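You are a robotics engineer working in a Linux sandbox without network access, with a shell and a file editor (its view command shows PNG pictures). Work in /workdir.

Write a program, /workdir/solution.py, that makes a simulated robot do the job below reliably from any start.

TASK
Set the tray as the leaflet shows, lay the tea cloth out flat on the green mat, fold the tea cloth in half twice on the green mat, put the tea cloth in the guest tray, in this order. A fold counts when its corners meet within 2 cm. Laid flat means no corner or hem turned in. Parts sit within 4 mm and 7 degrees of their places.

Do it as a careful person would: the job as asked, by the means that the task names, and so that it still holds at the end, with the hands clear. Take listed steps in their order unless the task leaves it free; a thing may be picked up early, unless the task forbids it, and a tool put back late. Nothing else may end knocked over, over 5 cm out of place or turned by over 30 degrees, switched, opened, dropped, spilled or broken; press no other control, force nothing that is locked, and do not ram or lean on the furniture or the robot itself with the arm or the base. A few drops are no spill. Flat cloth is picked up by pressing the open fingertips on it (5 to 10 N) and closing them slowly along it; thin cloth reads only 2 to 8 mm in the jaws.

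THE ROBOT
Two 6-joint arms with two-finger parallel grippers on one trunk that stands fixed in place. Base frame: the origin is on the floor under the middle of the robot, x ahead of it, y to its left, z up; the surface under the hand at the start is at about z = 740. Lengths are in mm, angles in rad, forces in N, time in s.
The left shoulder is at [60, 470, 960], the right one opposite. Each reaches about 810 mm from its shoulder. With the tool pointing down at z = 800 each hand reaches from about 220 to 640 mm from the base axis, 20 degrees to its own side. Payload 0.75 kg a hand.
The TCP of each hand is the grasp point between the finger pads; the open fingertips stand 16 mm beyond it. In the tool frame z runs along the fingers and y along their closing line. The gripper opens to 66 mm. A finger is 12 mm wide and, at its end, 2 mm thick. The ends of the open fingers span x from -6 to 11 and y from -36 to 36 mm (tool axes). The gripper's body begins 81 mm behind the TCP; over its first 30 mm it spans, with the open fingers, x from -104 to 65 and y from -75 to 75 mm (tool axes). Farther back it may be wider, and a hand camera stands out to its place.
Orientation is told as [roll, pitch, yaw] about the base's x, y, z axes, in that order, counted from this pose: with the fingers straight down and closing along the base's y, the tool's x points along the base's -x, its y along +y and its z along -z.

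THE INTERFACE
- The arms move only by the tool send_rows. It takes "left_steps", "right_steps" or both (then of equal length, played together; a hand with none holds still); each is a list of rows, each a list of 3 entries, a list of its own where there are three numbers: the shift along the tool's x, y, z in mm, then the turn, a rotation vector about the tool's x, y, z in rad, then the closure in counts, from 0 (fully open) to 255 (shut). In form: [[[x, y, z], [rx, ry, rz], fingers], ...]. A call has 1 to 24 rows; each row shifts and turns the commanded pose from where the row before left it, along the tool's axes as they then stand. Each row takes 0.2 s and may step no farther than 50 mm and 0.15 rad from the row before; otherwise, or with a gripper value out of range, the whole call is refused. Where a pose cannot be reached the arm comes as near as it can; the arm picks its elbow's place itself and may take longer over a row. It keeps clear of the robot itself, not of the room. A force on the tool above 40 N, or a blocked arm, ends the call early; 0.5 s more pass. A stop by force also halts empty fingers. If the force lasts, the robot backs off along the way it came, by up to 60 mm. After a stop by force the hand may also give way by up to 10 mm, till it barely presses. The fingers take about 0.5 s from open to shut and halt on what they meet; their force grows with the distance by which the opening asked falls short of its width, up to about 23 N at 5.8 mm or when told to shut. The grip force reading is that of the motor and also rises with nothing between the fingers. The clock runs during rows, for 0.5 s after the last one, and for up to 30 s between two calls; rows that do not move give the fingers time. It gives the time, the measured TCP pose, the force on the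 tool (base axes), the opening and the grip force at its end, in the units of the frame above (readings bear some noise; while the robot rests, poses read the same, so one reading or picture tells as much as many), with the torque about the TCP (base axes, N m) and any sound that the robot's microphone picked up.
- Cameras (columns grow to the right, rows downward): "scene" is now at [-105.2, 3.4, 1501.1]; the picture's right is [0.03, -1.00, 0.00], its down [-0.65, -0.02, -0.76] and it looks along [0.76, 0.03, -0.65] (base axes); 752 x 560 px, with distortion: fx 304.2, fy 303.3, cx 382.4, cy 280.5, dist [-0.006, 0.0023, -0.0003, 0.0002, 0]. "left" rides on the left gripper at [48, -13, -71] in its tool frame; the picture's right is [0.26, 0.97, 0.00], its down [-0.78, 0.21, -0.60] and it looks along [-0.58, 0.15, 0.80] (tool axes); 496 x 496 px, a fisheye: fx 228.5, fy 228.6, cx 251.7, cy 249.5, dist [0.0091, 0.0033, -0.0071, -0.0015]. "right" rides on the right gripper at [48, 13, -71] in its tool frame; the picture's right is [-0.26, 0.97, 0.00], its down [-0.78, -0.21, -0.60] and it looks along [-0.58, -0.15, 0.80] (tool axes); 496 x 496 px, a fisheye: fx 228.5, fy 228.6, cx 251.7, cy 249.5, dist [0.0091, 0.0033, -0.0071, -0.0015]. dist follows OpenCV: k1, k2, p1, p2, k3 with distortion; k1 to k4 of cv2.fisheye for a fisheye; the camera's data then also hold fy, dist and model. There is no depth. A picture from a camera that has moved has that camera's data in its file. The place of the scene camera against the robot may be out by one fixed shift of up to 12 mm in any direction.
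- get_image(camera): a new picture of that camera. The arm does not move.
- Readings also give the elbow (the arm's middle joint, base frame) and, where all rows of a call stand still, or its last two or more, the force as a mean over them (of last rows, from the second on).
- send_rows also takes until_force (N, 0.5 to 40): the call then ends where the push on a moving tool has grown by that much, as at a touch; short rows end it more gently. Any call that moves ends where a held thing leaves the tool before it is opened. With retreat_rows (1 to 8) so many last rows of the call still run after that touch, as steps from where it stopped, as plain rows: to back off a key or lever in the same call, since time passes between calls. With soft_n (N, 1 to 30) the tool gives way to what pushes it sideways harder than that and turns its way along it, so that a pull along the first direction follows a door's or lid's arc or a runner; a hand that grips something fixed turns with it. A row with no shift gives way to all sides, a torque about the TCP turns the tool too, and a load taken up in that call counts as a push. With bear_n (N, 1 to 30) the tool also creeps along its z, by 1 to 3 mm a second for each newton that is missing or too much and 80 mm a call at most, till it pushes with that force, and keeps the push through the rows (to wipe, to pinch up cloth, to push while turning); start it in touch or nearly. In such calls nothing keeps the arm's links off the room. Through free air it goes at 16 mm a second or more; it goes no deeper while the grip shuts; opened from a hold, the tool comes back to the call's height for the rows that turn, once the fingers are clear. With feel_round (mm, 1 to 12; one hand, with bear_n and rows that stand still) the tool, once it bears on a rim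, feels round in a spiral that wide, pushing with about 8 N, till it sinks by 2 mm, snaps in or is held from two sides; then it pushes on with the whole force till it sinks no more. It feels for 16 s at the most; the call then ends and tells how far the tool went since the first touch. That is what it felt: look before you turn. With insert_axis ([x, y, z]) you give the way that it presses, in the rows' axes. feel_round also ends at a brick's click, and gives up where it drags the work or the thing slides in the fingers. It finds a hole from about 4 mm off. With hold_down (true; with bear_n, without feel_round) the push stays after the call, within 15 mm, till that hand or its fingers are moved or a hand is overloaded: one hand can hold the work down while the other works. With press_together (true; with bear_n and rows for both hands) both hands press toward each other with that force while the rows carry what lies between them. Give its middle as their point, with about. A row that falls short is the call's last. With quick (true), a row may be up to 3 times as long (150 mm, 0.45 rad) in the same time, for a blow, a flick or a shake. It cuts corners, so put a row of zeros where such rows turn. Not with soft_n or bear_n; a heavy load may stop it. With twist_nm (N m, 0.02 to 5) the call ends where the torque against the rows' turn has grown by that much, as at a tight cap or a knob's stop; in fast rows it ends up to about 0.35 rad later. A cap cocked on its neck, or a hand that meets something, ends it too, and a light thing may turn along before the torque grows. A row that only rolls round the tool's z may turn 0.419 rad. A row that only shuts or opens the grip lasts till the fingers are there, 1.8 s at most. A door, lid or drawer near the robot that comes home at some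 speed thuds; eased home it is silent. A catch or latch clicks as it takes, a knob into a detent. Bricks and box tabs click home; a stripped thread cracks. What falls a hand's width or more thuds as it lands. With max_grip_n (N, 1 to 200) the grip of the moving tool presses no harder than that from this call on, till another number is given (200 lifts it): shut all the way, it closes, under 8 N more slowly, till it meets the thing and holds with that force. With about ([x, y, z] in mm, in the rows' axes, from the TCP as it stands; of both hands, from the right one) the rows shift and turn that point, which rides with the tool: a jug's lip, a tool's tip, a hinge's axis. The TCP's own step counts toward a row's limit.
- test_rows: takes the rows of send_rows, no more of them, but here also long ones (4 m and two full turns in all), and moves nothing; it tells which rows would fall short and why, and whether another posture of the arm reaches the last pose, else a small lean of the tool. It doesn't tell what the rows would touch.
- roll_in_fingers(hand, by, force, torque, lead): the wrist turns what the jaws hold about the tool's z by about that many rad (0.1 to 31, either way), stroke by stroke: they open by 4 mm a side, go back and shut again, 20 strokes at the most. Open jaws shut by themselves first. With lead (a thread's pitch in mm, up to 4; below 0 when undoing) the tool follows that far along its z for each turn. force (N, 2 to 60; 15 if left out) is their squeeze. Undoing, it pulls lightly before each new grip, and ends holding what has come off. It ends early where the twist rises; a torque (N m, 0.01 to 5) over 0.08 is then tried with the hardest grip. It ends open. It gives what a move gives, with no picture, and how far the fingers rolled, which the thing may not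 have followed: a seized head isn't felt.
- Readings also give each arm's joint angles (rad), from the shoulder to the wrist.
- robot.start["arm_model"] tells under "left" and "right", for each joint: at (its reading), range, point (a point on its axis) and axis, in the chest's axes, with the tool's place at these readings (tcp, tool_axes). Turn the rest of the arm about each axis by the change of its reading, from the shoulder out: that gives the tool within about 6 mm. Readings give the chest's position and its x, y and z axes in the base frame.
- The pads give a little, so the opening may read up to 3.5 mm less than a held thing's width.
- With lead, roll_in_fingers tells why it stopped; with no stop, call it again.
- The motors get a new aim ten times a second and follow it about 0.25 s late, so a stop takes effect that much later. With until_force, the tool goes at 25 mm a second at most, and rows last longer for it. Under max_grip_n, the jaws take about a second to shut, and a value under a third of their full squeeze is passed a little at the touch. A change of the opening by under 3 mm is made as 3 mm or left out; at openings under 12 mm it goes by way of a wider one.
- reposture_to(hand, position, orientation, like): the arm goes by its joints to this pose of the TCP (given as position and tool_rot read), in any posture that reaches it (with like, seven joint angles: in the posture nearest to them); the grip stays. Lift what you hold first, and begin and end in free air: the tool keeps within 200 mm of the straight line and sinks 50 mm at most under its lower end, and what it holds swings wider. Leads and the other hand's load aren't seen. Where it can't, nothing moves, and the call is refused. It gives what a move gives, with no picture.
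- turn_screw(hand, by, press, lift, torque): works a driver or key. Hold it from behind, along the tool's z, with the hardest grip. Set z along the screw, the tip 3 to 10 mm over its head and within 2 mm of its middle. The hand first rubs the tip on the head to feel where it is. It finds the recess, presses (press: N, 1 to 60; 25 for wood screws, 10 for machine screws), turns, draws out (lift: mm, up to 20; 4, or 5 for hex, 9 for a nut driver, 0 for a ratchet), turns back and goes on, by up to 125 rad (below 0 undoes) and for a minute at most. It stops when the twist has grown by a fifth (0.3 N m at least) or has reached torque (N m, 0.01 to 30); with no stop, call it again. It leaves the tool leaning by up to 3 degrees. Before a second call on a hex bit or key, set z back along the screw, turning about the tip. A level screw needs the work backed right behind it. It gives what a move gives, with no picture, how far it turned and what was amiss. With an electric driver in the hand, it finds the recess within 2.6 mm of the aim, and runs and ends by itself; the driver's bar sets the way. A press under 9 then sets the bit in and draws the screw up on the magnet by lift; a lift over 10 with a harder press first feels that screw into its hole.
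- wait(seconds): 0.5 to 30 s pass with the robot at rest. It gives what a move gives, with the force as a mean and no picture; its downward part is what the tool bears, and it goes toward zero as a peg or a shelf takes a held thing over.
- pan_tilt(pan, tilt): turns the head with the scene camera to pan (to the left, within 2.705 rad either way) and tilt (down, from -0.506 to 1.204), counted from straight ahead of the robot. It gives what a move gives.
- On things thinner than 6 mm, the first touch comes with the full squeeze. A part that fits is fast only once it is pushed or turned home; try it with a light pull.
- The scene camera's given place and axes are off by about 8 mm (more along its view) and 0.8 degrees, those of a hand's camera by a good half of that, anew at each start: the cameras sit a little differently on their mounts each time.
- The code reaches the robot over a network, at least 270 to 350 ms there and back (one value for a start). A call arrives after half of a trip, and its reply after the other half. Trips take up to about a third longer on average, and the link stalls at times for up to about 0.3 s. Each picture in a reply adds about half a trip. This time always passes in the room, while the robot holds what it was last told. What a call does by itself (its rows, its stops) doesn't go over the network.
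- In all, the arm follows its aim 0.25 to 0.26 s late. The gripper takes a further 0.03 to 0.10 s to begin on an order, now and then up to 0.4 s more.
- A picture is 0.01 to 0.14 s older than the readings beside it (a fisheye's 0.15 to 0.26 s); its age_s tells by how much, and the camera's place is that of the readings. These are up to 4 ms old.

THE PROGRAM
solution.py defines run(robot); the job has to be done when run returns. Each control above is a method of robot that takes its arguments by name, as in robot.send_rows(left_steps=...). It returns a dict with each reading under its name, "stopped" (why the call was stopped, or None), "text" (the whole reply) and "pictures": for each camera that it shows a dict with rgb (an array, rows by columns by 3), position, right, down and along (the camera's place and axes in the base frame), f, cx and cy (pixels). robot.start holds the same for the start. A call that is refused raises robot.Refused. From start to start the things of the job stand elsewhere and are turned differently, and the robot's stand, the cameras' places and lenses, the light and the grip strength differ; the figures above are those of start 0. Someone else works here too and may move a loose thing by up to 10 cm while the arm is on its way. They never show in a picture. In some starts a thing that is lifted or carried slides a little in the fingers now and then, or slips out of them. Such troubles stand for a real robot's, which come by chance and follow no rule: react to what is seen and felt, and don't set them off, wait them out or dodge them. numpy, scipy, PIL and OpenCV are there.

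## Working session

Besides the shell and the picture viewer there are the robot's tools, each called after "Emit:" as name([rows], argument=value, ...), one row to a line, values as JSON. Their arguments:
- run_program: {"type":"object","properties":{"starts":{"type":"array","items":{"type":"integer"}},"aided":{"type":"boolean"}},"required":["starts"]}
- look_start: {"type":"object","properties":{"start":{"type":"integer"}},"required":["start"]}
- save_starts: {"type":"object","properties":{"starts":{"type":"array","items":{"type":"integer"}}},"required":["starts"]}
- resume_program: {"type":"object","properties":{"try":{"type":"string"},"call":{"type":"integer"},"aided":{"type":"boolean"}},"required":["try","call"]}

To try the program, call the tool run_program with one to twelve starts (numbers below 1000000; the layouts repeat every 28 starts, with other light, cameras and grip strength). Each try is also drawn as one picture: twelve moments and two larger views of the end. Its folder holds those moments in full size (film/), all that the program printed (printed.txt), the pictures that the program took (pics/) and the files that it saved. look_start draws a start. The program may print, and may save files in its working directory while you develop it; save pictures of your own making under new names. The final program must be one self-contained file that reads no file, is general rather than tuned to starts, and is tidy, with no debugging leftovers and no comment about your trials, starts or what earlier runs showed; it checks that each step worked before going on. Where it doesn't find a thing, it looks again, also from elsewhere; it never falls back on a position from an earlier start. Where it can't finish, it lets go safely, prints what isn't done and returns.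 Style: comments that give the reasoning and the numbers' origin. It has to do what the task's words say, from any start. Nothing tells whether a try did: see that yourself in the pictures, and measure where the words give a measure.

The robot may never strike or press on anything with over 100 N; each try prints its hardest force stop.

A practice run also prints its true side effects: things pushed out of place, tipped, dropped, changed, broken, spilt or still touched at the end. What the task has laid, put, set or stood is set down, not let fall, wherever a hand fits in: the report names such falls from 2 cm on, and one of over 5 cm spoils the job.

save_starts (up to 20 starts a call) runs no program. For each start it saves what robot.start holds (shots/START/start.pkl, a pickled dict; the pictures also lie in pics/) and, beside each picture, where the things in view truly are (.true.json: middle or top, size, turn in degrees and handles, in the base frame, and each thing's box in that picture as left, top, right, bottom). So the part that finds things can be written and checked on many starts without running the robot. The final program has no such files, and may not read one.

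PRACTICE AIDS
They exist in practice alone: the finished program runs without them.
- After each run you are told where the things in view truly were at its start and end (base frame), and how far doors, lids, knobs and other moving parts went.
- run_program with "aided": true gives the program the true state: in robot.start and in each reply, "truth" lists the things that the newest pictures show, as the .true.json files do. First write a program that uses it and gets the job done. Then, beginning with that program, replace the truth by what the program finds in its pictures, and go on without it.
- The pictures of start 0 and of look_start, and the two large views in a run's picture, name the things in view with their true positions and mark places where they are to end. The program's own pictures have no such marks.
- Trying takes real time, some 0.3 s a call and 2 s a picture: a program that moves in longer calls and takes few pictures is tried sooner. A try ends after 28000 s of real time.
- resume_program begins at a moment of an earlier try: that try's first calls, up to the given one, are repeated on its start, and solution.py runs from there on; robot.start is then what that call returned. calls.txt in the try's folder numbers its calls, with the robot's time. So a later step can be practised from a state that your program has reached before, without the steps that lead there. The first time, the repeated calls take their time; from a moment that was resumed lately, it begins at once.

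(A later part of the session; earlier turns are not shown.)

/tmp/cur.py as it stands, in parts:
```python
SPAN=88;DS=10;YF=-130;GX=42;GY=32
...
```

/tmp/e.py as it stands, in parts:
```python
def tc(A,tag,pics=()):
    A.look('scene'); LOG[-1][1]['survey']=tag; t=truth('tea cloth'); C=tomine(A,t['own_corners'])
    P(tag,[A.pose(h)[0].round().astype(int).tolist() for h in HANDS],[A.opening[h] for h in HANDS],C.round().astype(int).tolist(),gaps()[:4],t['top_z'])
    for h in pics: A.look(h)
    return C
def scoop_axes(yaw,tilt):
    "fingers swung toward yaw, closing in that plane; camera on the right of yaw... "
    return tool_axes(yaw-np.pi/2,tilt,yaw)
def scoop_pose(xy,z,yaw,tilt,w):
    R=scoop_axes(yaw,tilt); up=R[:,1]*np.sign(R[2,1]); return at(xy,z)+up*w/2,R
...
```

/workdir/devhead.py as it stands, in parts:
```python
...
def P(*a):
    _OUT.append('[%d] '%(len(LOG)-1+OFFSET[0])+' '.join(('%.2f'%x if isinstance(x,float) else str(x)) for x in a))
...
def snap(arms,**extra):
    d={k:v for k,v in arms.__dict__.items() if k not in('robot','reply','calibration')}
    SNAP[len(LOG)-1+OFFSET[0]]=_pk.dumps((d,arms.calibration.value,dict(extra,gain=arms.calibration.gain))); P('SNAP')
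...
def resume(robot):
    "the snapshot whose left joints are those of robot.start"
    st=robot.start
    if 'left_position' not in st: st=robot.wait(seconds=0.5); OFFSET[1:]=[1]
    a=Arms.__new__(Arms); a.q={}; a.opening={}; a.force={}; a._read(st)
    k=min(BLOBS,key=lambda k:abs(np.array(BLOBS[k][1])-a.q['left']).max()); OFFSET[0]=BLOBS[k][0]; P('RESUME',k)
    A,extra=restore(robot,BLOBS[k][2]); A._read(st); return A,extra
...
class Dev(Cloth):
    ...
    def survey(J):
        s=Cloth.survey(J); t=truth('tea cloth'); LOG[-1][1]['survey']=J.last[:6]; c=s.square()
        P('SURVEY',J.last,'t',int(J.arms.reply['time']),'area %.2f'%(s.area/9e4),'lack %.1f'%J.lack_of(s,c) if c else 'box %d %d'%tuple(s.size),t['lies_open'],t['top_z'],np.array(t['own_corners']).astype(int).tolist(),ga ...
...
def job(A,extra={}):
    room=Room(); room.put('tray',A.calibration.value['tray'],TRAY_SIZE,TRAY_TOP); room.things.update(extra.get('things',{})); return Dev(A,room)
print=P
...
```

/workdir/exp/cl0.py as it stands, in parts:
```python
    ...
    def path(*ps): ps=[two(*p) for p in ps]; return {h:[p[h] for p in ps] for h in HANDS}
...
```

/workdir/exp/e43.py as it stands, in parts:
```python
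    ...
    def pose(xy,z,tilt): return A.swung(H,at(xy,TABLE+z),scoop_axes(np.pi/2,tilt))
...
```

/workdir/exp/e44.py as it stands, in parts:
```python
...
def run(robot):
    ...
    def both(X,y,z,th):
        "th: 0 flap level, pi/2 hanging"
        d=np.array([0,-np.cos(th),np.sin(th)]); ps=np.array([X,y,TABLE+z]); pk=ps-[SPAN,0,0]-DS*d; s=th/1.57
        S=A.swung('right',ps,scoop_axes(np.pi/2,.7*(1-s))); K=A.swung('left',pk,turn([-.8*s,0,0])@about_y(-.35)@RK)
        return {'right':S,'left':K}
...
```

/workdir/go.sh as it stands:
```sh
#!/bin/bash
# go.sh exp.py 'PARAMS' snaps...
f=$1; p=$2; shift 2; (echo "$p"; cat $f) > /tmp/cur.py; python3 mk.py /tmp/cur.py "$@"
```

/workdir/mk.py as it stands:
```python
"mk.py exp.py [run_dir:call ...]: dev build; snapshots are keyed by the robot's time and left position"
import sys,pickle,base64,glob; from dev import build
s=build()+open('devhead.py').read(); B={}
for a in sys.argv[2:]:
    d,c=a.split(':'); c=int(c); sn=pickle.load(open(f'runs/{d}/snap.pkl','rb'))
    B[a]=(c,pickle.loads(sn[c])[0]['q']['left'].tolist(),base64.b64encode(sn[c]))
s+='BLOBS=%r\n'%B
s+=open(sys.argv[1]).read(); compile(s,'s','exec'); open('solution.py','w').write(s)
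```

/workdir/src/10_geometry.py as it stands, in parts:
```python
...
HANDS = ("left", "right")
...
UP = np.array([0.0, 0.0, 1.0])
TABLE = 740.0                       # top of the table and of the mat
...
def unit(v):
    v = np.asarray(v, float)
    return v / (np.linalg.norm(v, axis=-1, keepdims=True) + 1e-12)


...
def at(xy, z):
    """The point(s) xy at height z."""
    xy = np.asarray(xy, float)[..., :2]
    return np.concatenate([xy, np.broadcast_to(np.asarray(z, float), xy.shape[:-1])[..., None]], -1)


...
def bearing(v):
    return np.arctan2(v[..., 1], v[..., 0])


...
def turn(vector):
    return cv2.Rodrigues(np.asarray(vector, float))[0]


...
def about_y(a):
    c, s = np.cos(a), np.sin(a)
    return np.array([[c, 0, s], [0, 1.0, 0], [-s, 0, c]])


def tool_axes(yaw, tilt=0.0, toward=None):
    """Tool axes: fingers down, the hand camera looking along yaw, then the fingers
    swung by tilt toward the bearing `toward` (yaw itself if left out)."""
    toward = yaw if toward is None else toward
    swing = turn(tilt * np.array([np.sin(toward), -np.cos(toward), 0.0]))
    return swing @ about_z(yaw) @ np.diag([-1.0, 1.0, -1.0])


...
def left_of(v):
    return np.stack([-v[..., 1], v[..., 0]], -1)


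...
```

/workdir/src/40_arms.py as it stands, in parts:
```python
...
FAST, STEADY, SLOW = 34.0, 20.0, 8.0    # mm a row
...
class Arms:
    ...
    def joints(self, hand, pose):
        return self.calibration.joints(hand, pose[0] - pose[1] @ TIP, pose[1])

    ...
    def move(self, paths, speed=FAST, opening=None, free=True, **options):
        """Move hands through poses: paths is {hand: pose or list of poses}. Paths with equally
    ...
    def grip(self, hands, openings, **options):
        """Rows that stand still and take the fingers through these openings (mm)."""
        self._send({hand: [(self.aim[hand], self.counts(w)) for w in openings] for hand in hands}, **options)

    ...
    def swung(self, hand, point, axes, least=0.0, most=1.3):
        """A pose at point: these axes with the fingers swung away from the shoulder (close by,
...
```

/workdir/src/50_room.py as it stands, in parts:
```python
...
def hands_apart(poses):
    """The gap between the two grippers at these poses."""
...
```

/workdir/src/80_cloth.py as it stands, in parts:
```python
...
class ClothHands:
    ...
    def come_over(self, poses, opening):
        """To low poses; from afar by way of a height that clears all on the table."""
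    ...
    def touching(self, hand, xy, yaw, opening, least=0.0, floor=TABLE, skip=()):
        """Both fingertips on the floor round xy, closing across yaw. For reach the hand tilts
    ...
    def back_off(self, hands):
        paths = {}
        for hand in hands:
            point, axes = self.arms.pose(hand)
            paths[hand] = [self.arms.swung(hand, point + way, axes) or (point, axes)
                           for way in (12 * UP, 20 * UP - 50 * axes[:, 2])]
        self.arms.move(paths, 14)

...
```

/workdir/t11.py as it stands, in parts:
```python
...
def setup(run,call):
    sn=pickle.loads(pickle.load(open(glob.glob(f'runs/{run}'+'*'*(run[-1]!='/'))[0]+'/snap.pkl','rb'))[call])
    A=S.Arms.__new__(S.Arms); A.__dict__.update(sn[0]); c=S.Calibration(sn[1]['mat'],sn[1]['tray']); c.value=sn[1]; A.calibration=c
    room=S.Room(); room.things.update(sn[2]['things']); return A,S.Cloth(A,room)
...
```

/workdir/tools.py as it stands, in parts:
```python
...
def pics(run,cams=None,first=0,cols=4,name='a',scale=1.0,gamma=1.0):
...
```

```bash
cd /workdir && cat t11.py t12.py tools.py lg.py fin.py crop.py; cat exp/e42.py; ls runs | tail -5
```

```text
import sys,pickle,glob; from tools import *; import dev
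S=dev.ns(); np.set_printoptions(precision=1,suppress=True,linewidth=200); globals().update(S.__dict__)
def setup(run,call):
    sn=pickle.loads(pickle.load(open(glob.glob(f'runs/{run}'+'*'*(run[-1]!='/'))[0]+'/snap.pkl','rb'))[call])
    A=S.Arms.__new__(S.Arms); A.__dict__.update(sn[0]); c=S.Calibration(sn[1]['mat'],sn[1]['tray']); c.value=sn[1]; A.calibration=c
    room=S.Room(); room.things.update(sn[2]['things']); return A,S.Cloth(A,room)
def scoop_pose(xy,z,yaw,tilt,w):
    R=tool_axes(yaw-np.pi/2,tilt,yaw); up=R[:,1]*np.sign(R[2,1]); return at(xy,z)+up*w/2,R
import sys,json,time; import dev
S=dev.ns(); globals().update({k:v for k,v in S.__dict__.items() if k[:2]!='__'}); np.set_printoptions(precision=2,suppress=True,linewidth=200)
def layout(s):
    T={}
    for c in ['scene','left','right']:
        for t in json.load(open(f'shots/{s}/pics/000_{c}.true.json'))['things']: T.setdefault(t['name'],t)
    mat=np.r_[T['green mat']['top'][:2],0.]; tray=mat+[-5,-330,0]
    A=Arms.__new__(Arms); A.calibration=Calibration(mat,tray); room=Room(); room.put('tray',tray,TRAY_SIZE,TRAY_TOP)
    b=T.get('bamboo basket',{'centre':[437,230,0],'yaw':-90}); room.put('basket',np.r_[b['centre'][:2],np.radians(b['yaw']+90)],BASKET_SIZE,BASKET_TOP,25.)
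    room.put('mug',np.r_[tray[:2]+[103,-50],0],(60,60),860.,30.); room.put('bowl',np.r_[tray[:2]+[103,50],0],(60,60),780.,30.)
    return A,Cloth(A,room),T
import numpy as np, cv2, pickle, glob, json
from PIL import Image
def load(run):
    return pickle.load(open(glob.glob(f'/workdir/runs/{run}log.pkl' if run[-1]=='/' else f'/workdir/runs/{run}*/log.pkl')[0],'rb'))
def project(c,P):
    P=np.asarray(P,float)-c['position']
    x,y,z=P@c['right'],P@c['down'],P@c['along']; k=c['dist']
    if c['model']=='fisheye':
        r=np.hypot(x,y)+1e-9; t=np.arctan2(r,z); t2=t*t
        s=t*(1+t2*(k[0]+t2*(k[1]+t2*(k[2]+t2*k[3]))))/r; u,v=x*s,y*s
    else:
        a,b=x/z,y/z; r2=a*a+b*b; s=1+r2*(k[0]+r2*(k[1]+r2*k[4]))
        u=a*s+2*k[2]*a*b+k[3]*(r2+2*a*a); v=b*s+k[2]*(r2+2*b*b)+2*k[3]*a*b
    return np.stack([c['cx']+c['f']*u,c['cy']+c['fy']*v],-1)
def plane(c,o,ex,ey,w,h,interp=cv2.INTER_CUBIC):
    i,j=np.meshgrid(np.arange(w)-w/2,np.arange(h)-h/2)
    uv=project(c,np.array(o)+i[...,None]*np.array(ex)+j[...,None]*np.array(ey)).astype(np.float32)
    return cv2.remap(c['rgb'],uv[...,0],uv[...,1],interp)
def lookat(c,P,span=100,n=400):
    d=np.array(P)-c['position']; d/=np.linalg.norm(d); ex=np.cross(d,[0,0,1.]); ex/=np.linalg.norm(ex); ey=np.cross(d,ex)
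    return plane(c,P,ex*span/n,ey*span/n,n,n)
def sheet(ims,cols,name):
    h=max(i.shape[0] for i in ims); w=max(i.shape[1] for i in ims); rows=-(-len(ims)//cols)
    W=np.zeros((rows*h,cols*w,3),np.uint8)
    for k,i in enumerate(ims):
        if i.ndim==2: i=np.dstack([i]*3)
        W[k//cols*h:k//cols*h+i.shape[0],k%cols*w:k%cols*w+i.shape[1]]=i
    Image.fromarray(W).save('/workdir/v/'+name+'.png')
def pics(run,cams=None,first=0,cols=4,name='a',scale=1.0,gamma=1.0):
    L=load(run); ims=[]; idx=[]
    for i,(n,k,r) in enumerate(L):
        if i>=first and n=='get_image' and (cams is None or k['camera'] in cams):
            im=r['pictures'][k['camera']]['rgb']
            if k['camera']=='scene': im=im[32:528,128:624]
            im=(255*(im/255.)**gamma).astype(np.uint8)
            im=cv2.resize(im,None,fx=scale,fy=scale,interpolation=cv2.INTER_AREA); cv2.putText(im,str(i),(5,20),0,.6,(255,255,0),2); ims.append(im); idx.append(i)
    sheet(ims,cols,name); return idx
def views(run,S=None,call=None):
    "calibrated Views of a run: {index:View}, calibration"
    import dev
    S=S or dev.ns(); d=glob.glob(f'/workdir/runs/{run}'+'*'*(run[-1]!='/'))[0]; sn=pickle.load(open(d+'/snap.pkl','rb'))
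    v=pickle.loads(sn[call or max(sn)])[1]; c=S.Calibration(v['mat'],v['tray']); c.value=v; out={}; op={'left':66,'right':66}
    for i,(n,k,r) in enumerate(load(run)):
        for h in op: op[h]=r.get(h+'_grip_width',op[h])
        if n=='get_image':
            w=S.View(k['camera'],r['pictures'][k['camera']]); w.opening=op.get(k['camera']); w.truth={t['name']:t for t in r.get('truth') or []}; out[i]=c.place(w)
    gain=pickle.loads(sn[call or max(sn)])[2].get('gain')
    if gain:
        for w in out.values(): w.image*=gain[w.name]
    else:
        for n in ('scene','left','right'):
            vs=[w for w in out.values() if w.name==n]
            if vs: c.balance(vs)
    return out,c,S
def up(im,g=.8): return (255*(np.clip(im,0,255)/255.)**g).astype(np.uint8)[::-1,::-1].copy()
def plans(run,size=160,scale=.4,cols=4,z=742,first=0,marks=True,cams=('left','right')):
    V,c,S=views(run); L=load(run); ims=[]; C=None
    for i,v in V.items():
        t=v.truth
        if 'green mat' in t: m=t['green mat']['top'][:2]
        if i<first or 'centre' not in L[i][1]: continue
        sz=L[i][1].get('size',size); sc=scale*sz/size
        p=S.Plan(v,L[i][1]['centre'],sz,z,sc); im=up(p.image,.7); n=im.shape[0]-1
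        if marks and 'tea cloth' in t:
            C=np.array(t['tea cloth']['own_corners']); C[:,:2]=S.world(c.value['mat'],C[:,:2]-m)
            for k,q in enumerate(C):
                w=v.on_plane(v.project(q),z); r,cc=(w[:2]-p.origin)/sc; cv2.circle(im,(int(n-cc),int(n-r)),4,[(255,0,0),(255,255,0),(0,255,255),(255,0,255)][k],1)
        cv2.putText(im,str(i),(5,20),0,.6,(255,255,0),2); ims.append(im)
    sheet(ims,cols,'a')
def sides(run,cols=6,first=0,span=130,n=300):
    V,c,S=views(run); L=load(run); ims=[]
    for i,v in V.items():
        if i<first or 'point' not in L[i][1]: continue
        Pp=np.array(L[i][1]['point'],float); d=S.unit(Pp-v.position); ex=S.unit(np.cross(d,[0,0,1.])); ey=np.cross(d,ex)
        g=(np.mgrid[:n,:n]-n/2)*span/n
        im=up(v.colours(Pp+g[1][...,None]*ex+g[0][...,None]*ey),.6)[::-1,::-1].copy()
        cv2.putText(im,str(i)+' '+L[i][1].get('tag',''),(5,20),0,.5,(255,255,0),1); ims.append(im)
    sheet(ims,cols,'a')
def shot(s,S):
    "balanced scene View of a saved start, its truth, mat, tray"
    st=pickle.load(open(f'/workdir/shots/{s}/start.pkl','rb')); v=S.View('scene',st['pictures']['scene'])
    T=json.load(open(glob.glob(f'/workdir/shots/{s}/pics/*scene.true.json')[0])); T=T if isinstance(T,list) else T['things']
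    t={x['name']:x for x in T}; m=np.r_[t['green mat']['top'][:2],0.]; c=S.Calibration(m,m-[5,330,0]); c.balance([v]); return v,t,c
import sys,glob,re
for a in sys.argv[1:]:
  for d in sorted(glob.glob(f'runs/{a}*')):
    print('==',d[5:])
    for l in open(d+'/out.txt'):
        if re.search('SNAP|RESUME|SURVEY in|flat tips',l): continue
        print(l.rstrip().replace(', ',',').replace('tips ','')[:190])
"fin.py tag,tag run...: plan views (scene) at surveys with true corners"
import sys; from tools import *
tags=sys.argv[1].split(','); ims=[]; size=int(sys.argv[2])
for run in sys.argv[3:]:
  for d in sorted(glob.glob(f'runs/{run}*')):
    for i,(n,k,x) in enumerate(load(d[5:]+'/')):
        if n=='get_image' and k.get('survey') in tags:
            t=[t for t in x['truth'] if t['name']=='tea cloth'][0]; c=x['pictures']['scene']; m=np.array(t['centre'],float); m[2]=742; s=size/300
            im=plane(c,m,[0,-s,0],[-s,0,0],300,300); im=(255*(im/255.)**.6).astype(np.uint8).copy()
            for L,p in zip('ABCD',t['own_corners']): cv2.putText(im,L,(int(150-(p[1]-m[1])/s)-4,int(150-(p[0]-m[0])/s)+4),0,.4,(255,0,0),1)
            cv2.putText(im,d[5:8]+d[14:]+':%d '%i+k['survey'],(5,15),0,.45,(255,255,0),1); ims.append(im)
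sheet(ims,min(6,len(ims)),'a')
"crop.py tags run...: scene crops and hand crops at st() tags"
import sys; from tools import *
tags=sys.argv[1].split(','); ims=[]
for run in sys.argv[2:]:
  for d in sorted(glob.glob(f'runs/{run}*')):
    L=load(d[5:]+'/'); tag=None
    for i,(n,k,x) in enumerate(L):
        if n!='get_image': tag=None; continue
        tag=k.get('survey',tag); cam=k['camera']; im=x['pictures'][cam]['rgb']
        if cam=='scene' and tag in tags:
            m=[t for t in x['truth'] if t['name']=='tea cloth'][0]['centre']; u,v=project(x['pictures'][cam],m).astype(int); im=cv2.resize(im[max(v-70,0):v+70,u-70:u+70],(280,280),interpolation=cv2.INTER_CUBIC)
        elif cam!='scene' and str(tag)+'*' in tags: im=im[0:280,110:390]
        else: continue
        im=(255*(im/255.)**.65).astype(np.uint8).copy(); cv2.putText(im,d[5:8]+cam[0]+' '+tag,(5,20),0,.5,(255,255,0),1); ims.append(im)
sheet(ims,max(1,min(6,len(ims)//max(1,len(sys.argv)-2))),'a')
def tc(A,tag,pics=()):
    A.look('scene'); LOG[-1][1]['survey']=tag; t=truth('tea cloth'); C=tomine(A,t['own_corners'])
    P(tag,[A.pose(h)[0].round().astype(int).tolist() for h in HANDS],[A.opening[h] for h in HANDS],C.round().astype(int).tolist(),gaps()[:4],t['top_z'])
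    for h in pics: A.look(h)
    return C
def scoop_axes(yaw,tilt):
    "fingers swung toward yaw, closing in that plane; camera on the right of yaw... "
    return tool_axes(yaw-np.pi/2,tilt,yaw)
def scoop_pose(xy,z,yaw,tilt,w):
    R=scoop_axes(yaw,tilt); up=R[:,1]*np.sign(R[2,1]); return at(xy,z)+up*w/2,R
@harness
def run(robot):
    A,x=resume(robot); J=job(A,x); s=J.survey(); C=tc(A,'start')
    held=np.argsort(C[:,1])[:2]; foot=np.argsort(C[:,1])[2:]
    O=C[held].mean(0)[:2]; u=unit(C[foot].mean(0)[:2]-O); v=-left_of(u)
    P1=O-141*v+INS*u
    pl=J.touching("left",P1,bearing(-u),40.,.4); pl=(pl[0]+1*UP,pl[1]); P('P1',P1,np.degrees(np.arccos(-pl[1][2,2])))
    J.come_over({'left':(pl[0]+35*UP,pl[1])},40.); A.move({'left':pl},SLOW); tc(A,'onflange',['left'])
    A.grip(['left'],[0,0]); tc(A,'gripped',['left'])
    look=scoop_pose(O-D*v-40*u,TABLE+12,bearing(u),TILT,W)
    J.come_over({'right':look},W); tc(A,'ready',['right'])
    for z,a in ((40,8),(LIFT,20)):
        A.move({'left':A.swung('left',pl[0]+z*UP+at(a*v,0),pl[1])},SLOW); tc(A,'lift%d'%z,['right'])
    snap(A,things=J.room.things,O=O,u=u,held=held,foot=foot)
    A.move({'right':[scoop_pose(O-D*v-d*u,TABLE+2,bearing(u),TILT,W) for d in (25,-8)]},SLOW); tc(A,'under',HANDS)
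    snap(A,things=J.room.things,O=O,u=u,held=held,foot=foot)
    A.glide(['right'],np.linspace(W,14,5)[1:]); A.grip(['right'],[0,0]); tc(A,'shut',HANDS)
    snap(A,things=J.room.things,O=O,u=u,held=held,foot=foot)
064_start22
065_start22
066_start22
067_start22
068_start22
```

```bash
cd /workdir && sed -i 's/turn(\[-.8\*s,0,0\])/turn([-ROT*s,0,0])/' exp/e44.py && cat > /tmp/chk.py <<'E'
import sys; sys.path.insert(0,'/workdir')
from t11 import *
A,J=setup('067_start22/',168)
RK=tool_axes(-np.pi/2,.4); SPAN=88;DS=10;YF=-130;GX=42;GY=32
for ROT in (0,.3,.5):
  def both(X,y,z,th):
        d=np.array([0,-np.cos(th),np.sin(th)]); ps=np.array([X,y,TABLE+z]); pk=ps-[SPAN,0,0]-DS*d; s=th/1.57
        return A.swung('left',pk,turn([-ROT*s,0,0])@about_y(-.35)@RK),A.swung('right',ps,tool_axes(0,.7*(1-s),np.pi/2))
  X=405;L=262
  pts=[(X-10,-105,70,.4),(X,-110,140,1.1),(X,-90,220,1.57),(X,-70,L+25,1.57),(X,-130,L+25,1.57),(X,YF-60,L+15,1.57),(X,YF+100,L*.82,1.57),(X,YF+150,L*.69,1.57),(X,YF+205,135,1.57),(X,20,130,1.57),(X,-40,100,.87),(X,-80,55,.35),(X,-98,16,0)]
  print('ROT',ROT)
  for p in pts:
    K,Sx=both(*p); print(p,None if K is None else A.joints('left',K).round(1),None if Sx is None else A.joints('right',Sx).round(1),K and Sx and round(hands_apart([K,Sx])))
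E
python3 /tmp/chk.py 2>&1
```

```text
ROT 0
(395, -105, 70, 0.4) [-1.2  0.8  1.3  0.3  0.6  0.2] [0.6 0.5 1.8 0.7 0.7 0.1] 18
(405, -110, 140, 1.1) [-1.2  0.7  1.1  0.2  0.8  0.3] [0.7 0.5 1.5 0.2 1.1 0.7] -9
(405, -90, 220, 1.57) [-1.2  0.6  1.1  0.2  1.   0.4] [0.8 0.6 1.  0.  1.6 0.9] -16
(405, -70, 287, 1.57) [-1.2  0.5  1.   0.1  1.1  0.4] [0.9 0.7 0.6 0.  1.8 0.9] -18
(405, -130, 287, 1.57) [-1.2  0.7  0.6  0.2  1.2  0.4] [0.8 0.5 1.  0.  1.7 0.8] -13
(405, -190, 277, 1.57) [-1.3  0.8  0.6  0.2  0.9  0.3] [0.7 0.3 1.3 0.  1.6 0.7] -3
(405, -30, 214.83999999999997, 1.57) [-1.1  0.4  1.4  0.2  0.8  0.4] [0.9 0.8 0.6 0.  1.7 0.9] -18
(405, 20, 180.77999999999997, 1.57) [-1.1  0.3  1.7  0.2  0.6  0.4] [0.9 0.9 0.6 0.  1.5 1. ] -15
(405, 75, 135, 1.57) [-1.   0.2  2.   0.2  0.4  0.5] [1.  1.  0.6 0.  1.3 1. ] -10
(405, 20, 130, 1.57) [-1.1  0.4  1.8  0.2  0.5  0.4] [0.9 1.  0.6 0.  1.5 1. ] -18
(405, -40, 100, 0.87) [-1.1  0.6  1.6  0.2  0.5  0.3] [0.8 0.6 1.3 0.3 1.  0.7] 3
(405, -80, 55, 0.35) [-1.2  0.7  1.4  0.3  0.5  0.2] [0.7 0.6 1.7 0.8 0.6 0.1] 19
(405, -98, 16, 0) [-1.2  0.9  1.3  0.3  0.5  0.2] [ 0.6  0.7  1.8  1.2  0.6 -0.4] 20
ROT 0.3
(395, -105, 70, 0.4) [-1.2  0.7  1.4  0.3  0.5  0.2] [0.6 0.5 1.8 0.7 0.7 0.1] 20
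(405, -110, 140, 1.1) [-1.2  0.6  1.4  0.2  0.4  0.3] [0.7 0.5 1.5 0.2 1.1 0.7] 11
(405, -90, 220, 1.57) [-1.1  0.4  1.5  0.1  0.5  0.4] [0.8 0.6 1.  0.  1.6 0.9] -2
(405, -70, 287, 1.57) [-1.1  0.3  1.4  0.   0.6  0.4] [0.9 0.7 0.6 0.  1.8 0.9] 1
(405, -130, 287, 1.57) [-1.2  0.5  1.1  0.1  0.7  0.4] [0.8 0.5 1.  0.  1.7 0.8] -2
(405, -190, 277, 1.57) [-1.2  0.8  0.6  0.1  1.   0.3] [0.7 0.3 1.3 0.  1.6 0.7] -2
(405, -30, 214.83999999999997, 1.57) [-1.1  0.3  1.7 -0.   0.3  0.5] [0.9 0.8 0.6 0.  1.7 0.9] 1
(405, 20, 180.77999999999997, 1.57) [-1.   0.2  1.9 -0.2  0.3  0.7] [0.9 0.9 0.6 0.  1.5 1. ] 0
(405, 75, 135, 1.57) [-0.9  0.2  2.1 -0.4  0.3  0.9] [1.  1.  0.6 0.  1.3 1. ] -6
(405, 20, 130, 1.57) [-1.   0.4  1.9 -0.2  0.3  0.7] [0.9 1.  0.6 0.  1.5 1. ] -9
(405, -40, 100, 0.87) [-1.1  0.5  1.7  0.2  0.3  0.3] [0.8 0.6 1.3 0.3 1.  0.7] 15
(405, -80, 55, 0.35) [-1.2  0.7  1.5  0.3  0.4  0.2] [0.7 0.6 1.7 0.8 0.6 0.1] 19
(405, -98, 16, 0) [-1.2  0.9  1.3  0.3  0.5  0.2] [ 0.6  0.7  1.8  1.2  0.6 -0.4] 20
ROT 0.5
(395, -105, 70, 0.4) [-1.2  0.7  1.4  0.3  0.4  0.2] [0.6 0.5 1.8 0.7 0.7 0.1] 20
(405, -110, 140, 1.1) [-1.2  0.6  1.5  0.1  0.3  0.4] [0.7 0.5 1.5 0.2 1.1 0.7] 16
(405, -90, 220, 1.57) [-1.1  0.4  1.6 -0.1  0.3  0.5] [0.8 0.6 1.  0.  1.6 0.9] 8
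(405, -70, 287, 1.57) [-1.1  0.3  1.6 -0.2  0.3  0.6] [0.9 0.7 0.6 0.  1.8 0.9] 17
(405, -130, 287, 1.57) [-1.2  0.5  1.3 -0.   0.4  0.4] [0.8 0.5 1.  0.  1.7 0.8] 16
(405, -190, 277, 1.57) [-1.2  0.7  1.   0.   0.5  0.3] [0.7 0.3 1.3 0.  1.6 0.7] 16
(405, -30, 214.83999999999997, 1.57) [-1.1  0.3  1.8 -0.3  0.3  0.7] [0.9 0.8 0.6 0.  1.7 0.9] 5
(405, 20, 180.77999999999997, 1.57) [-1.   0.2  1.9 -0.5  0.3  0.9] [0.9 0.9 0.6 0.  1.5 1. ] 0
(405, 75, 135, 1.57) [-0.9  0.2  2.1 -0.7  0.3  1.2] [1.  1.  0.6 0.  1.3 1. ] -11
(405, 20, 130, 1.57) [-1.   0.4  1.9 -0.5  0.3  0.9] [0.9 1.  0.6 0.  1.5 1. ] -6
(405, -40, 100, 0.87) [-1.1  0.5  1.7 -0.   0.3  0.5] [0.8 0.6 1.3 0.3 1.  0.7] 11
(405, -80, 55, 0.35) [-1.2  0.7  1.5  0.3  0.3  0.2] [0.7 0.6 1.7 0.8 0.6 0.1] 20
(405, -98, 16, 0) [-1.2  0.9  1.3  0.3  0.5  0.2] [ 0.6  0.7  1.8  1.2  0.6 -0.4] 20
```

```bash
cd /workdir && python3 - <<'E'
s=open('exp/e44.py').read()
s=s.replace(".7*(1-s)",".73-SR*s").replace("about_y(-.35)","about_y(-KY)")
open('exp/e44.py','w').write(s)
E
(cat exp/common2.py exp/e44.py) > /tmp/e.py; ./go.sh /tmp/e.py 'SPAN=90;DS=10;YF=-130;GX=42;GY=32;ROT=0.1;SR=.15;KY=.2' 067_start22:168; grep -c . solution.py; cat runs/067_start22/out.txt | cut -c1-220
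```

```text
1413
[139] RESUME 057_start22:139
[141] SURVEY in t 340 area 0.48 box 155 305 0.52 756.00 [[443, -126, 742], [446, -119, 747], [444, 172, 742], [439, 172, 741]] [8, 5, 298, 291, 298, 291]
[141] SNAP
[142] start [[291, 641, 985], [292, -640, 987]] [31.9, 32.6] [[443, -126, 742], [446, -119, 747], [444, 172, 742], [439, 172, 741]] [8, 5, 298, 291] 756.00
[142] P1 [303.2 -78.4] 22.92
[146] onflange [[305, -83, 746], [290, -640, 986]] [39.8, 32.6] [[443, -126, 742], [446, -119, 747], [444, 172, 742], [439, 172, 741]] [8, 5, 298, 291] 756.00
[149] gripped [[305, -85, 745], [289, -640, 986]] [1.8, 32.6] [[437, -130, 742], [436, -123, 746], [444, 170, 742], [439, 170, 741]] [7, 5, 300, 293] 757.00
[152] ready [[305, -85, 745], [383, -150, 768]] [1.8, 44.4] [[437, -130, 742], [436, -123, 746], [444, 170, 742], [439, 170, 741]] [7, 5, 300, 293] 757.00
[155] lift40 [[311, -81, 778], [383, -149, 767]] [1.8, 44.4] [[435, -130, 742], [434, -124, 747], [444, 170, 742], [439, 170, 741]] [6, 5, 300, 294] 788.00
[158] lift75 [[323, -83, 819], [383, -149, 767]] [1.8, 44.4] [[418, -142, 741], [417, -137, 744], [434, 158, 742], [429, 158, 741]] [5, 5, 300, 295] 829.00
[159] SNAP
[161] under [[324, -83, 821], [382, -99, 757]] [1.8, 44.4] [[411, -138, 747], [415, -131, 749], [433, 157, 742], [428, 157, 741]] [8, 5, 295, 289] 831.00
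[163] SNAP
[166] shut [[325, -83, 823], [380, -97, 756]] [1.8, 2.4] [[409, -121, 761], [418, -112, 770], [431, 156, 742], [426, 156, 741]] [13, 5, 278, 268] 832.00
[168] SNAP
[168] real 100.35
```

Emit:
resume_program(try="067_start22", call=168, aided=true)

```text
start 22: the program ran to its end; ended at 429 s after 33 calls; force stops 0; side effects: none; picture: runs/069_start22/film.png
truly, at the start (base frame, mm): drip bowl middle [605.0, 271.0, 755.0], turned -81.0 degrees; tea mug middle [740.0, 322.0, 777.0], turned 99.0 degrees; tea infuser middle [618.0, 445.0, 764.0], turned -53.0 degrees; mug lid middle [527.0, 377.0, 754.0], turned 92.0 degrees; tea cloth middle [361.0, 362.0, 760.0], its own corners [[282.0, 439.0, 750.0], [296.0, 270.0, 749.0], [430.0, 276.0, 745.0], [437.0, 454.0, 745.0]], 32% lying open; green mat top [465.0, 30.0, 740.0], turned -90.0 degrees; tray top [413.0, -300.0, 746.0], turned -90.0 degrees; bamboo basket middle [363.0, 362.0, 755.0], turned -88.0 degrees
truly, at the end (base frame, mm): drip bowl middle [605.0, 271.0, 755.0], turned -81.0 degrees; tea mug middle [740.0, 322.0, 777.0], turned 99.0 degrees; tea infuser middle [618.0, 445.0, 764.0], turned -53.0 degrees; mug lid middle [527.0, 377.0, 754.0], turned 92.0 degrees; tea cloth middle [310.0, -29.0, 748.0], its own corners [[359.0, -109.0, 759.0], [361.0, -105.0, 761.0], [383.0, -96.0, 743.0], [366.0, -107.0, 741.0]], 27% lying open; green mat top [465.0, 30.0, 740.0], turned -90.0 degrees; tray top [413.0, -300.0, 746.0], turned -90.0 degrees; bamboo basket middle [363.0, 360.0, 755.0], turned -88.0 degrees; red tin middle [410.0, -970.0, 750.0], turned -90.0 degrees
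```

```bash
cd /workdir && python3 lg.py 069; python3 -c "
from tools import *
print(pics('069',cols=6,scale=.6,gamma=.7))"
```

```text
== 069_start22
[169] start [[325,-84,824],[381,-96,756]] [1.8,2.4] [[409,-121,761],[418,-112,770],[431,156,742],[426,156,741]] [13,5,278,268] 832.00
[173] hang [[316,-189,1012],[403,-189,1017]] [1.8,2.4] [[433,-211,1024],[438,-204,1031],[381,-177,741],[364,-168,741]] [9,19,81,63] 1031.00
[177] brush [[315,-91,966],[406,-90,983]] [1.8,2.4] [[433,-116,991],[441,-106,997],[387,-156,744],[375,-167,741]] [13,16,77,74] 997.00
[179] top [[315,75,866],[404,76,877]] [1.8,2.4] [[431,50,886],[440,61,892],[380,-104,743],[363,-113,741]] [14,19,177,176] 892.00
[183] arc0 [[265,-27,838],[353,-35,839]] [1.8,2.4] [[383,-59,845],[389,-50,851],[382,-96,743],[366,-106,741]] [11,19,50,47] 852.00
[187] arc1 [[243,-53,793],[332,-61,796]] [1.8,2.4] [[360,-86,803],[370,-69,812],[383,-96,743],[366,-106,741]] [20,20,21,30] 812.00
[190] TEXT left hand out of reach,approached as far as the arm can: row 6 (row 6: the arm would meet the robot's body; short by 6.0 mm and 0.0 rad)
[191] arc2 [[242,-58,771],[331,-69,761]] [1.8,2.4] [[362,-89,762],[368,-84,772],[383,-96,743],[366,-106,741]] [8,20,17,19] 781.00
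[196] free [[234,-38,831],[333,-102,817]] [23.8,24.4] [[359,-109,759],[361,-105,761],[383,-96,743],[366,-107,741]] [4,20,7,24] 773.00
[201] real 142.18
[1, 5, 6, 7, 9, 11, 12, 13, 15, 16, 17, 19, 20, 21, 23, 24, 25, 28, 29, 30, 33]
```

View /workdir/v/a.png

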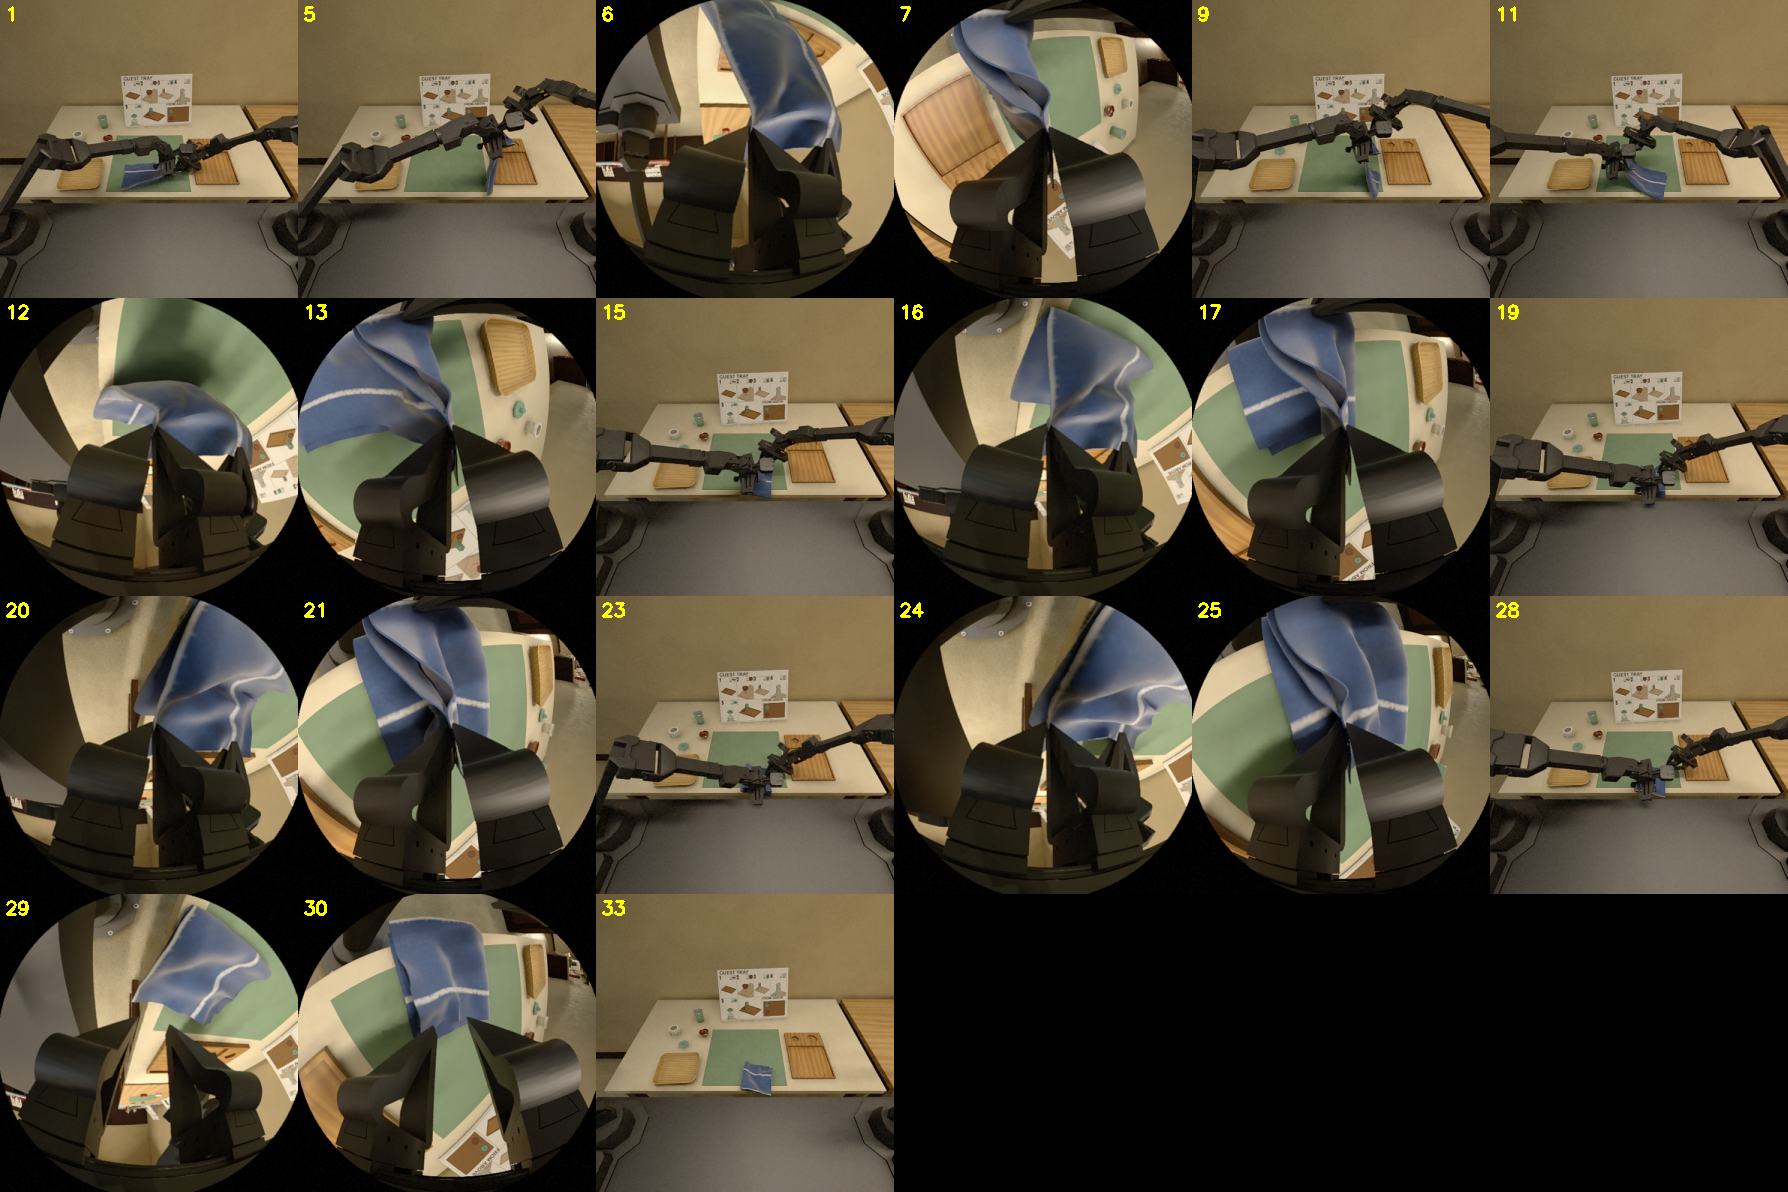

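View /workdir/runs/069_start22/film.png

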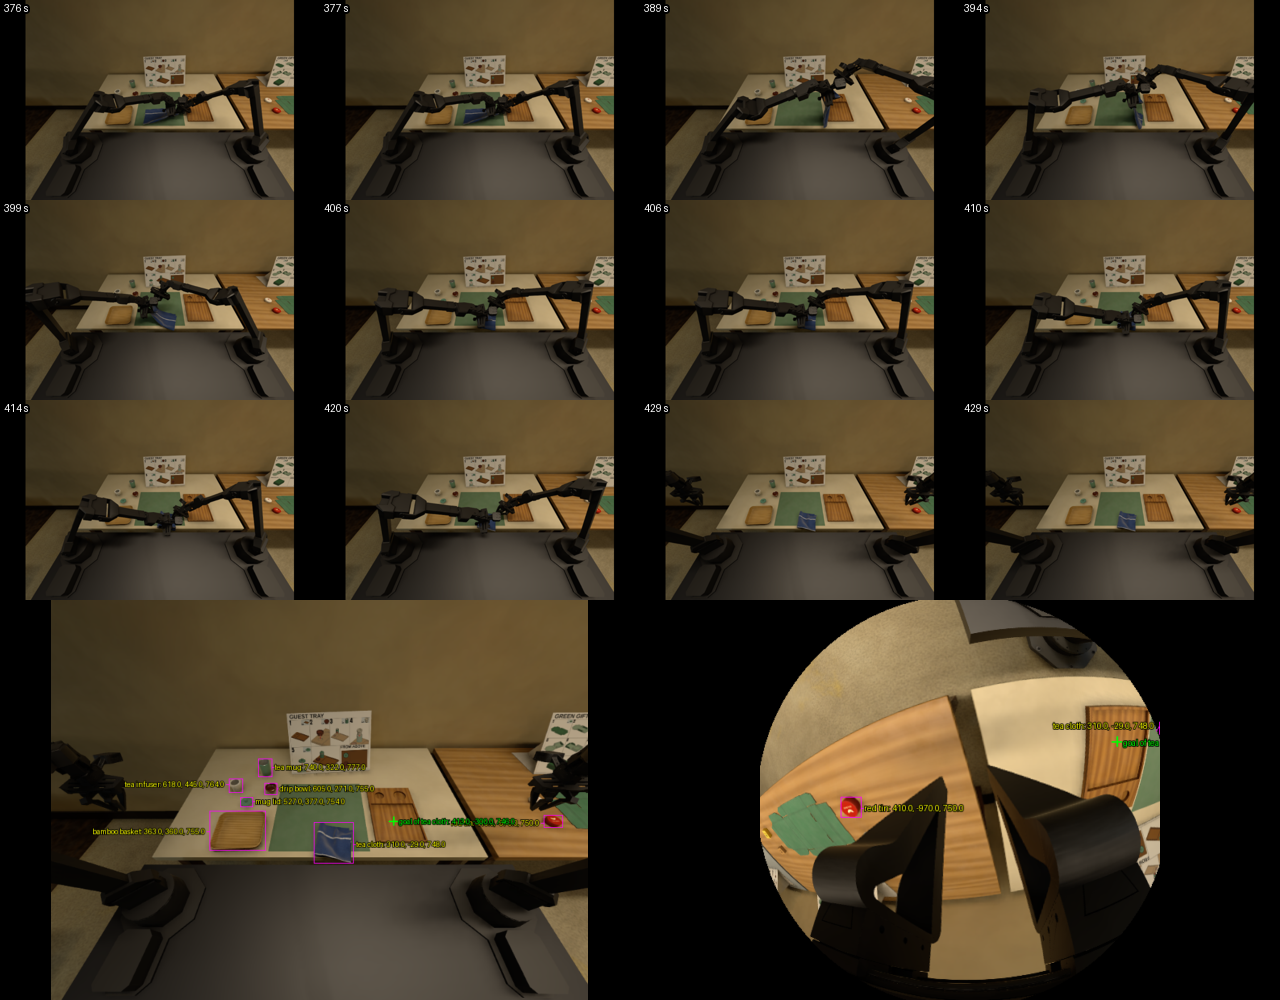

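```bash
cd /workdir
cat > exp/e45.py <<'E'
@harness
def run(robot):
    A,x=resume(robot); J=job(A,x); s=J.survey(); C=tc(A,'start')
    held=np.argsort(C[:,1])[:2]; foot=np.argsort(C[:,1])[2:]
    O=C[held].mean(0)[:2]; u=unit(C[foot].mean(0)[:2]-O); v=-left_of(u)
    P1=O-141*v+INS*u
    pl=J.touching("left",P1,bearing(-u),40.,.4); pl=(at(P1,pl[0][2]+1),pl[1])
    J.come_over({'left':(pl[0]+35*UP,pl[1])},40.); A.move({'left':pl},SLOW); tc(A,'onflange',['left'])
    A.grip(['left'],[0,0]); tc(A,'gripped',['left'])
    look=scoop_pose(O-45*v-50*u,TABLE+12,bearing(u),TILT,W)
    J.come_over({'right':look},W)
    A.move({'left':[A.swung('left',pl[0]+z*UP+at(a*v,0),pl[1]) for z,a in ((40,8),(LIFT,25))]},SLOW); C=tc(A,'lift',['right'])
    O=C[held].mean(0)[:2]; e=unit(A.pose('left')[0][:2]-INS*u-O); n=-left_of(e); n*=np.sign(n@u); P('edge',O,e)
    A.move({'right':[scoop_pose(O+a*e+d*n,TABLE+z,bearing(u),TILT,W) for a,d,z in ((45,-25,2),(45,DEPTH,2),(D,DEPTH,4))]},SLOW); C=tc(A,'under',['right'])
    end=scoop_pose(O+D*e+DEPTH*n,TABLE+4,bearing(u),TILT,12.)
    A.move({'right':end},4,opening=(W,12.)); A.grip(['right'],[0,0]); C=tc(A,'shut',HANDS)
    p,R=A.pose('right'); P('in hand',(C[held]-p)@R)
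    snap(A,things=J.room.things,O=O,u=u,held=held,foot=foot)
    RK=pl[1]; X=435; L=272
    def both(X,y,z,th,span=SPAN):
        d=np.array([0,-np.cos(th),np.sin(th)]); ps=np.array([X,y,TABLE+z]); pk=ps-[span,0,0]-DS*d; s=th/1.57
        return {'right':A.swung('right',ps,scoop_axes(np.pi/2,.73-SR*s)),'left':A.swung('left',pk,turn([-ROT*s,0,0])@RK)}
    def go(pts,v=12):
        ps=[both(*p) for p in pts]; A.move({h:[p[h] for p in ps] for h in HANDS},v)
    go([(X-15,-125,70,.4,SPAN-10),(X,-120,140,1.1),(X,-100,220,1.57),(X,-80,L+25,1.57)])
    for k in range(N):
        go([(X,-110,L+25,1.57),(X,YF-50,L+15,1.57)]); A.grip(HANDS,[0]*5); tc(A,'hang',HANDS if k==0 else ())
        go([(X,YF-20,L-5,1.57),(X,YF+40,L-20,1.57),(X,YF+100,L*.82,1.57),(X,YF+150,L*.69,1.57),(X,YF+205,140,1.57)]); C=tc(A,'top',['right'])
        if k<N-1: go([(X,YF+150,L*.75,1.57),(X,YF+80,L+10,1.57)])
    p,R=A.pose('right'); off=(C[held].mean(0)-p)@R; P('in hand',(C[held]-p)@R)
    for k,angles in enumerate(((0,20,40),(55,70),(80,90))):
        f=C[foot].mean(0); end=f[:2]-(scoop_axes(np.pi/2,.73)@off)[:2]+[0,4]; cy=f[1]+150
        go([(X+(end[0]-X)*min(1,a/60),cy+(end[1]-cy)*np.sin(np.radians(a)),12+(135-12)*np.cos(np.radians(a)),1.57*(1-a/90)) for a in angles],8); C=tc(A,'arc%d'%k,['right'])
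    A.grip(HANDS,[24.]); J.back_off(HANDS); tc(A,'free',HANDS); J.survey()
E
(cat exp/common2.py exp/e45.py) > /tmp/e.py; ./go.sh /tmp/e.py 'INS=10;LIFT=85;TILT=.73;W=40;D=25;DEPTH=18;SPAN=110;DS=-6;YF=-120;ROT=0.4;SR=.3;N=3' 057_start22:139
```

```text
(no output)
```

Emit:
resume_program(try="057_start22", call=139, aided=true)

```text
start 22: the program ran to its end; ended at 364 s after 15 calls; force stops 0; side effects: gt cloth is still touched; picture: runs/070_start22/film.png
truly, at the start (base frame, mm): drip bowl middle [605.0, 271.0, 755.0], turned -81.0 degrees; tea mug middle [740.0, 322.0, 777.0], turned 99.0 degrees; tea infuser middle [618.0, 445.0, 764.0], turned -53.0 degrees; mug lid middle [527.0, 377.0, 754.0], turned 92.0 degrees; tea cloth middle [361.0, 362.0, 760.0], its own corners [[282.0, 439.0, 750.0], [296.0, 270.0, 749.0], [430.0, 276.0, 745.0], [437.0, 454.0, 745.0]], 32% lying open; green mat top [465.0, 30.0, 740.0], turned -90.0 degrees; tray top [413.0, -300.0, 746.0], turned -90.0 degrees; bamboo basket middle [363.0, 362.0, 755.0], turned -88.0 degrees
truly, at the end (base frame, mm): drip bowl middle [605.0, 271.0, 755.0], turned -81.0 degrees; tea mug middle [740.0, 322.0, 777.0], turned 99.0 degrees; tea infuser middle [618.0, 445.0, 764.0], turned -53.0 degrees; mug lid middle [527.0, 377.0, 754.0], turned 92.0 degrees; tea cloth middle [368.0, 17.0, 754.0], its own corners [[428.0, -141.0, 741.0], [430.0, -136.0, 744.0], [439.0, 160.0, 742.0], [435.0, 160.0, 741.0]], 47% lying open; green mat top [465.0, 30.0, 740.0], turned -90.0 degrees; tray top [413.0, -300.0, 746.0], turned -90.0 degrees; guest tray middle [460.0, -300.0, 748.0], turned 180.0 degrees; guest tray leaflet middle [837.0, -19.0, 873.0],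 turned -86.0 degrees
```

```bash
cd /workdir && python3 lg.py 070; python3 -c "
from tools import *
print(pics('070',cams=('left','right'),cols=5,scale=.7,gamma=.7))"
```

```text
== 070_start22
[142] start [[290,641,985],[292,-640,987]] [31.9,32.6] [[443,-126,742],[446,-119,747],[444,172,742],[439,172,741]] [8,5,298,291] 756.00
[146] onflange [[305,-114,746],[289,-639,987]] [39.8,32.6] [[443,-126,742],[446,-119,747],[444,172,742],[439,172,741]] [8,5,298,291] 756.00
[149] gripped [[305,-115,745],[289,-639,987]] [1.8,32.6] [[430,-134,742],[433,-127,746],[445,167,742],[440,166,741]] [8,5,300,294] 756.00
[153] lift [[326,-110,818],[403,-161,767]] [1.8,40.5] [[428,-141,741],[430,-135,744],[440,160,742],[435,160,741]] [6,5,301,295] 827.00
[154] edge [ 429.1 -137.6] [-1.   0.2]
[154] Traceback (most recent call last):
  File "solution.py",line 1583,in go
    try: f(Rec(robot))
         ~^^^^^^^^^^^^
  File "solution.py",line 1658,in run
    A.move({'right':[scoop_pose(O+a*e+d*n,TABLE+z,bearing(u),TILT,W) for a,d,z in ((45,-25,2),(45,DEPTH,2),(D,DEPTH,4))]},SLOW); C=tc(A,'under',['right'])
    ~~~~~~^^^^^^^^^^^^^^^^^^^^^^^^^^^^^^^^^^^^^^^^^^^^^^^^^^^^^^^^^^^^^^^^^^^^^^^^^^^^^^^^^^^^^^^^^^^^^^^^^^^^^^^^^^^^^^^^^^^^^
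  File "solution.py",line 627,in move
    raise Trouble("the hands would touch each other")
<run_path>.Trouble: the hands would touch each other

[154] real 47.52
[8, 11, 15]
```

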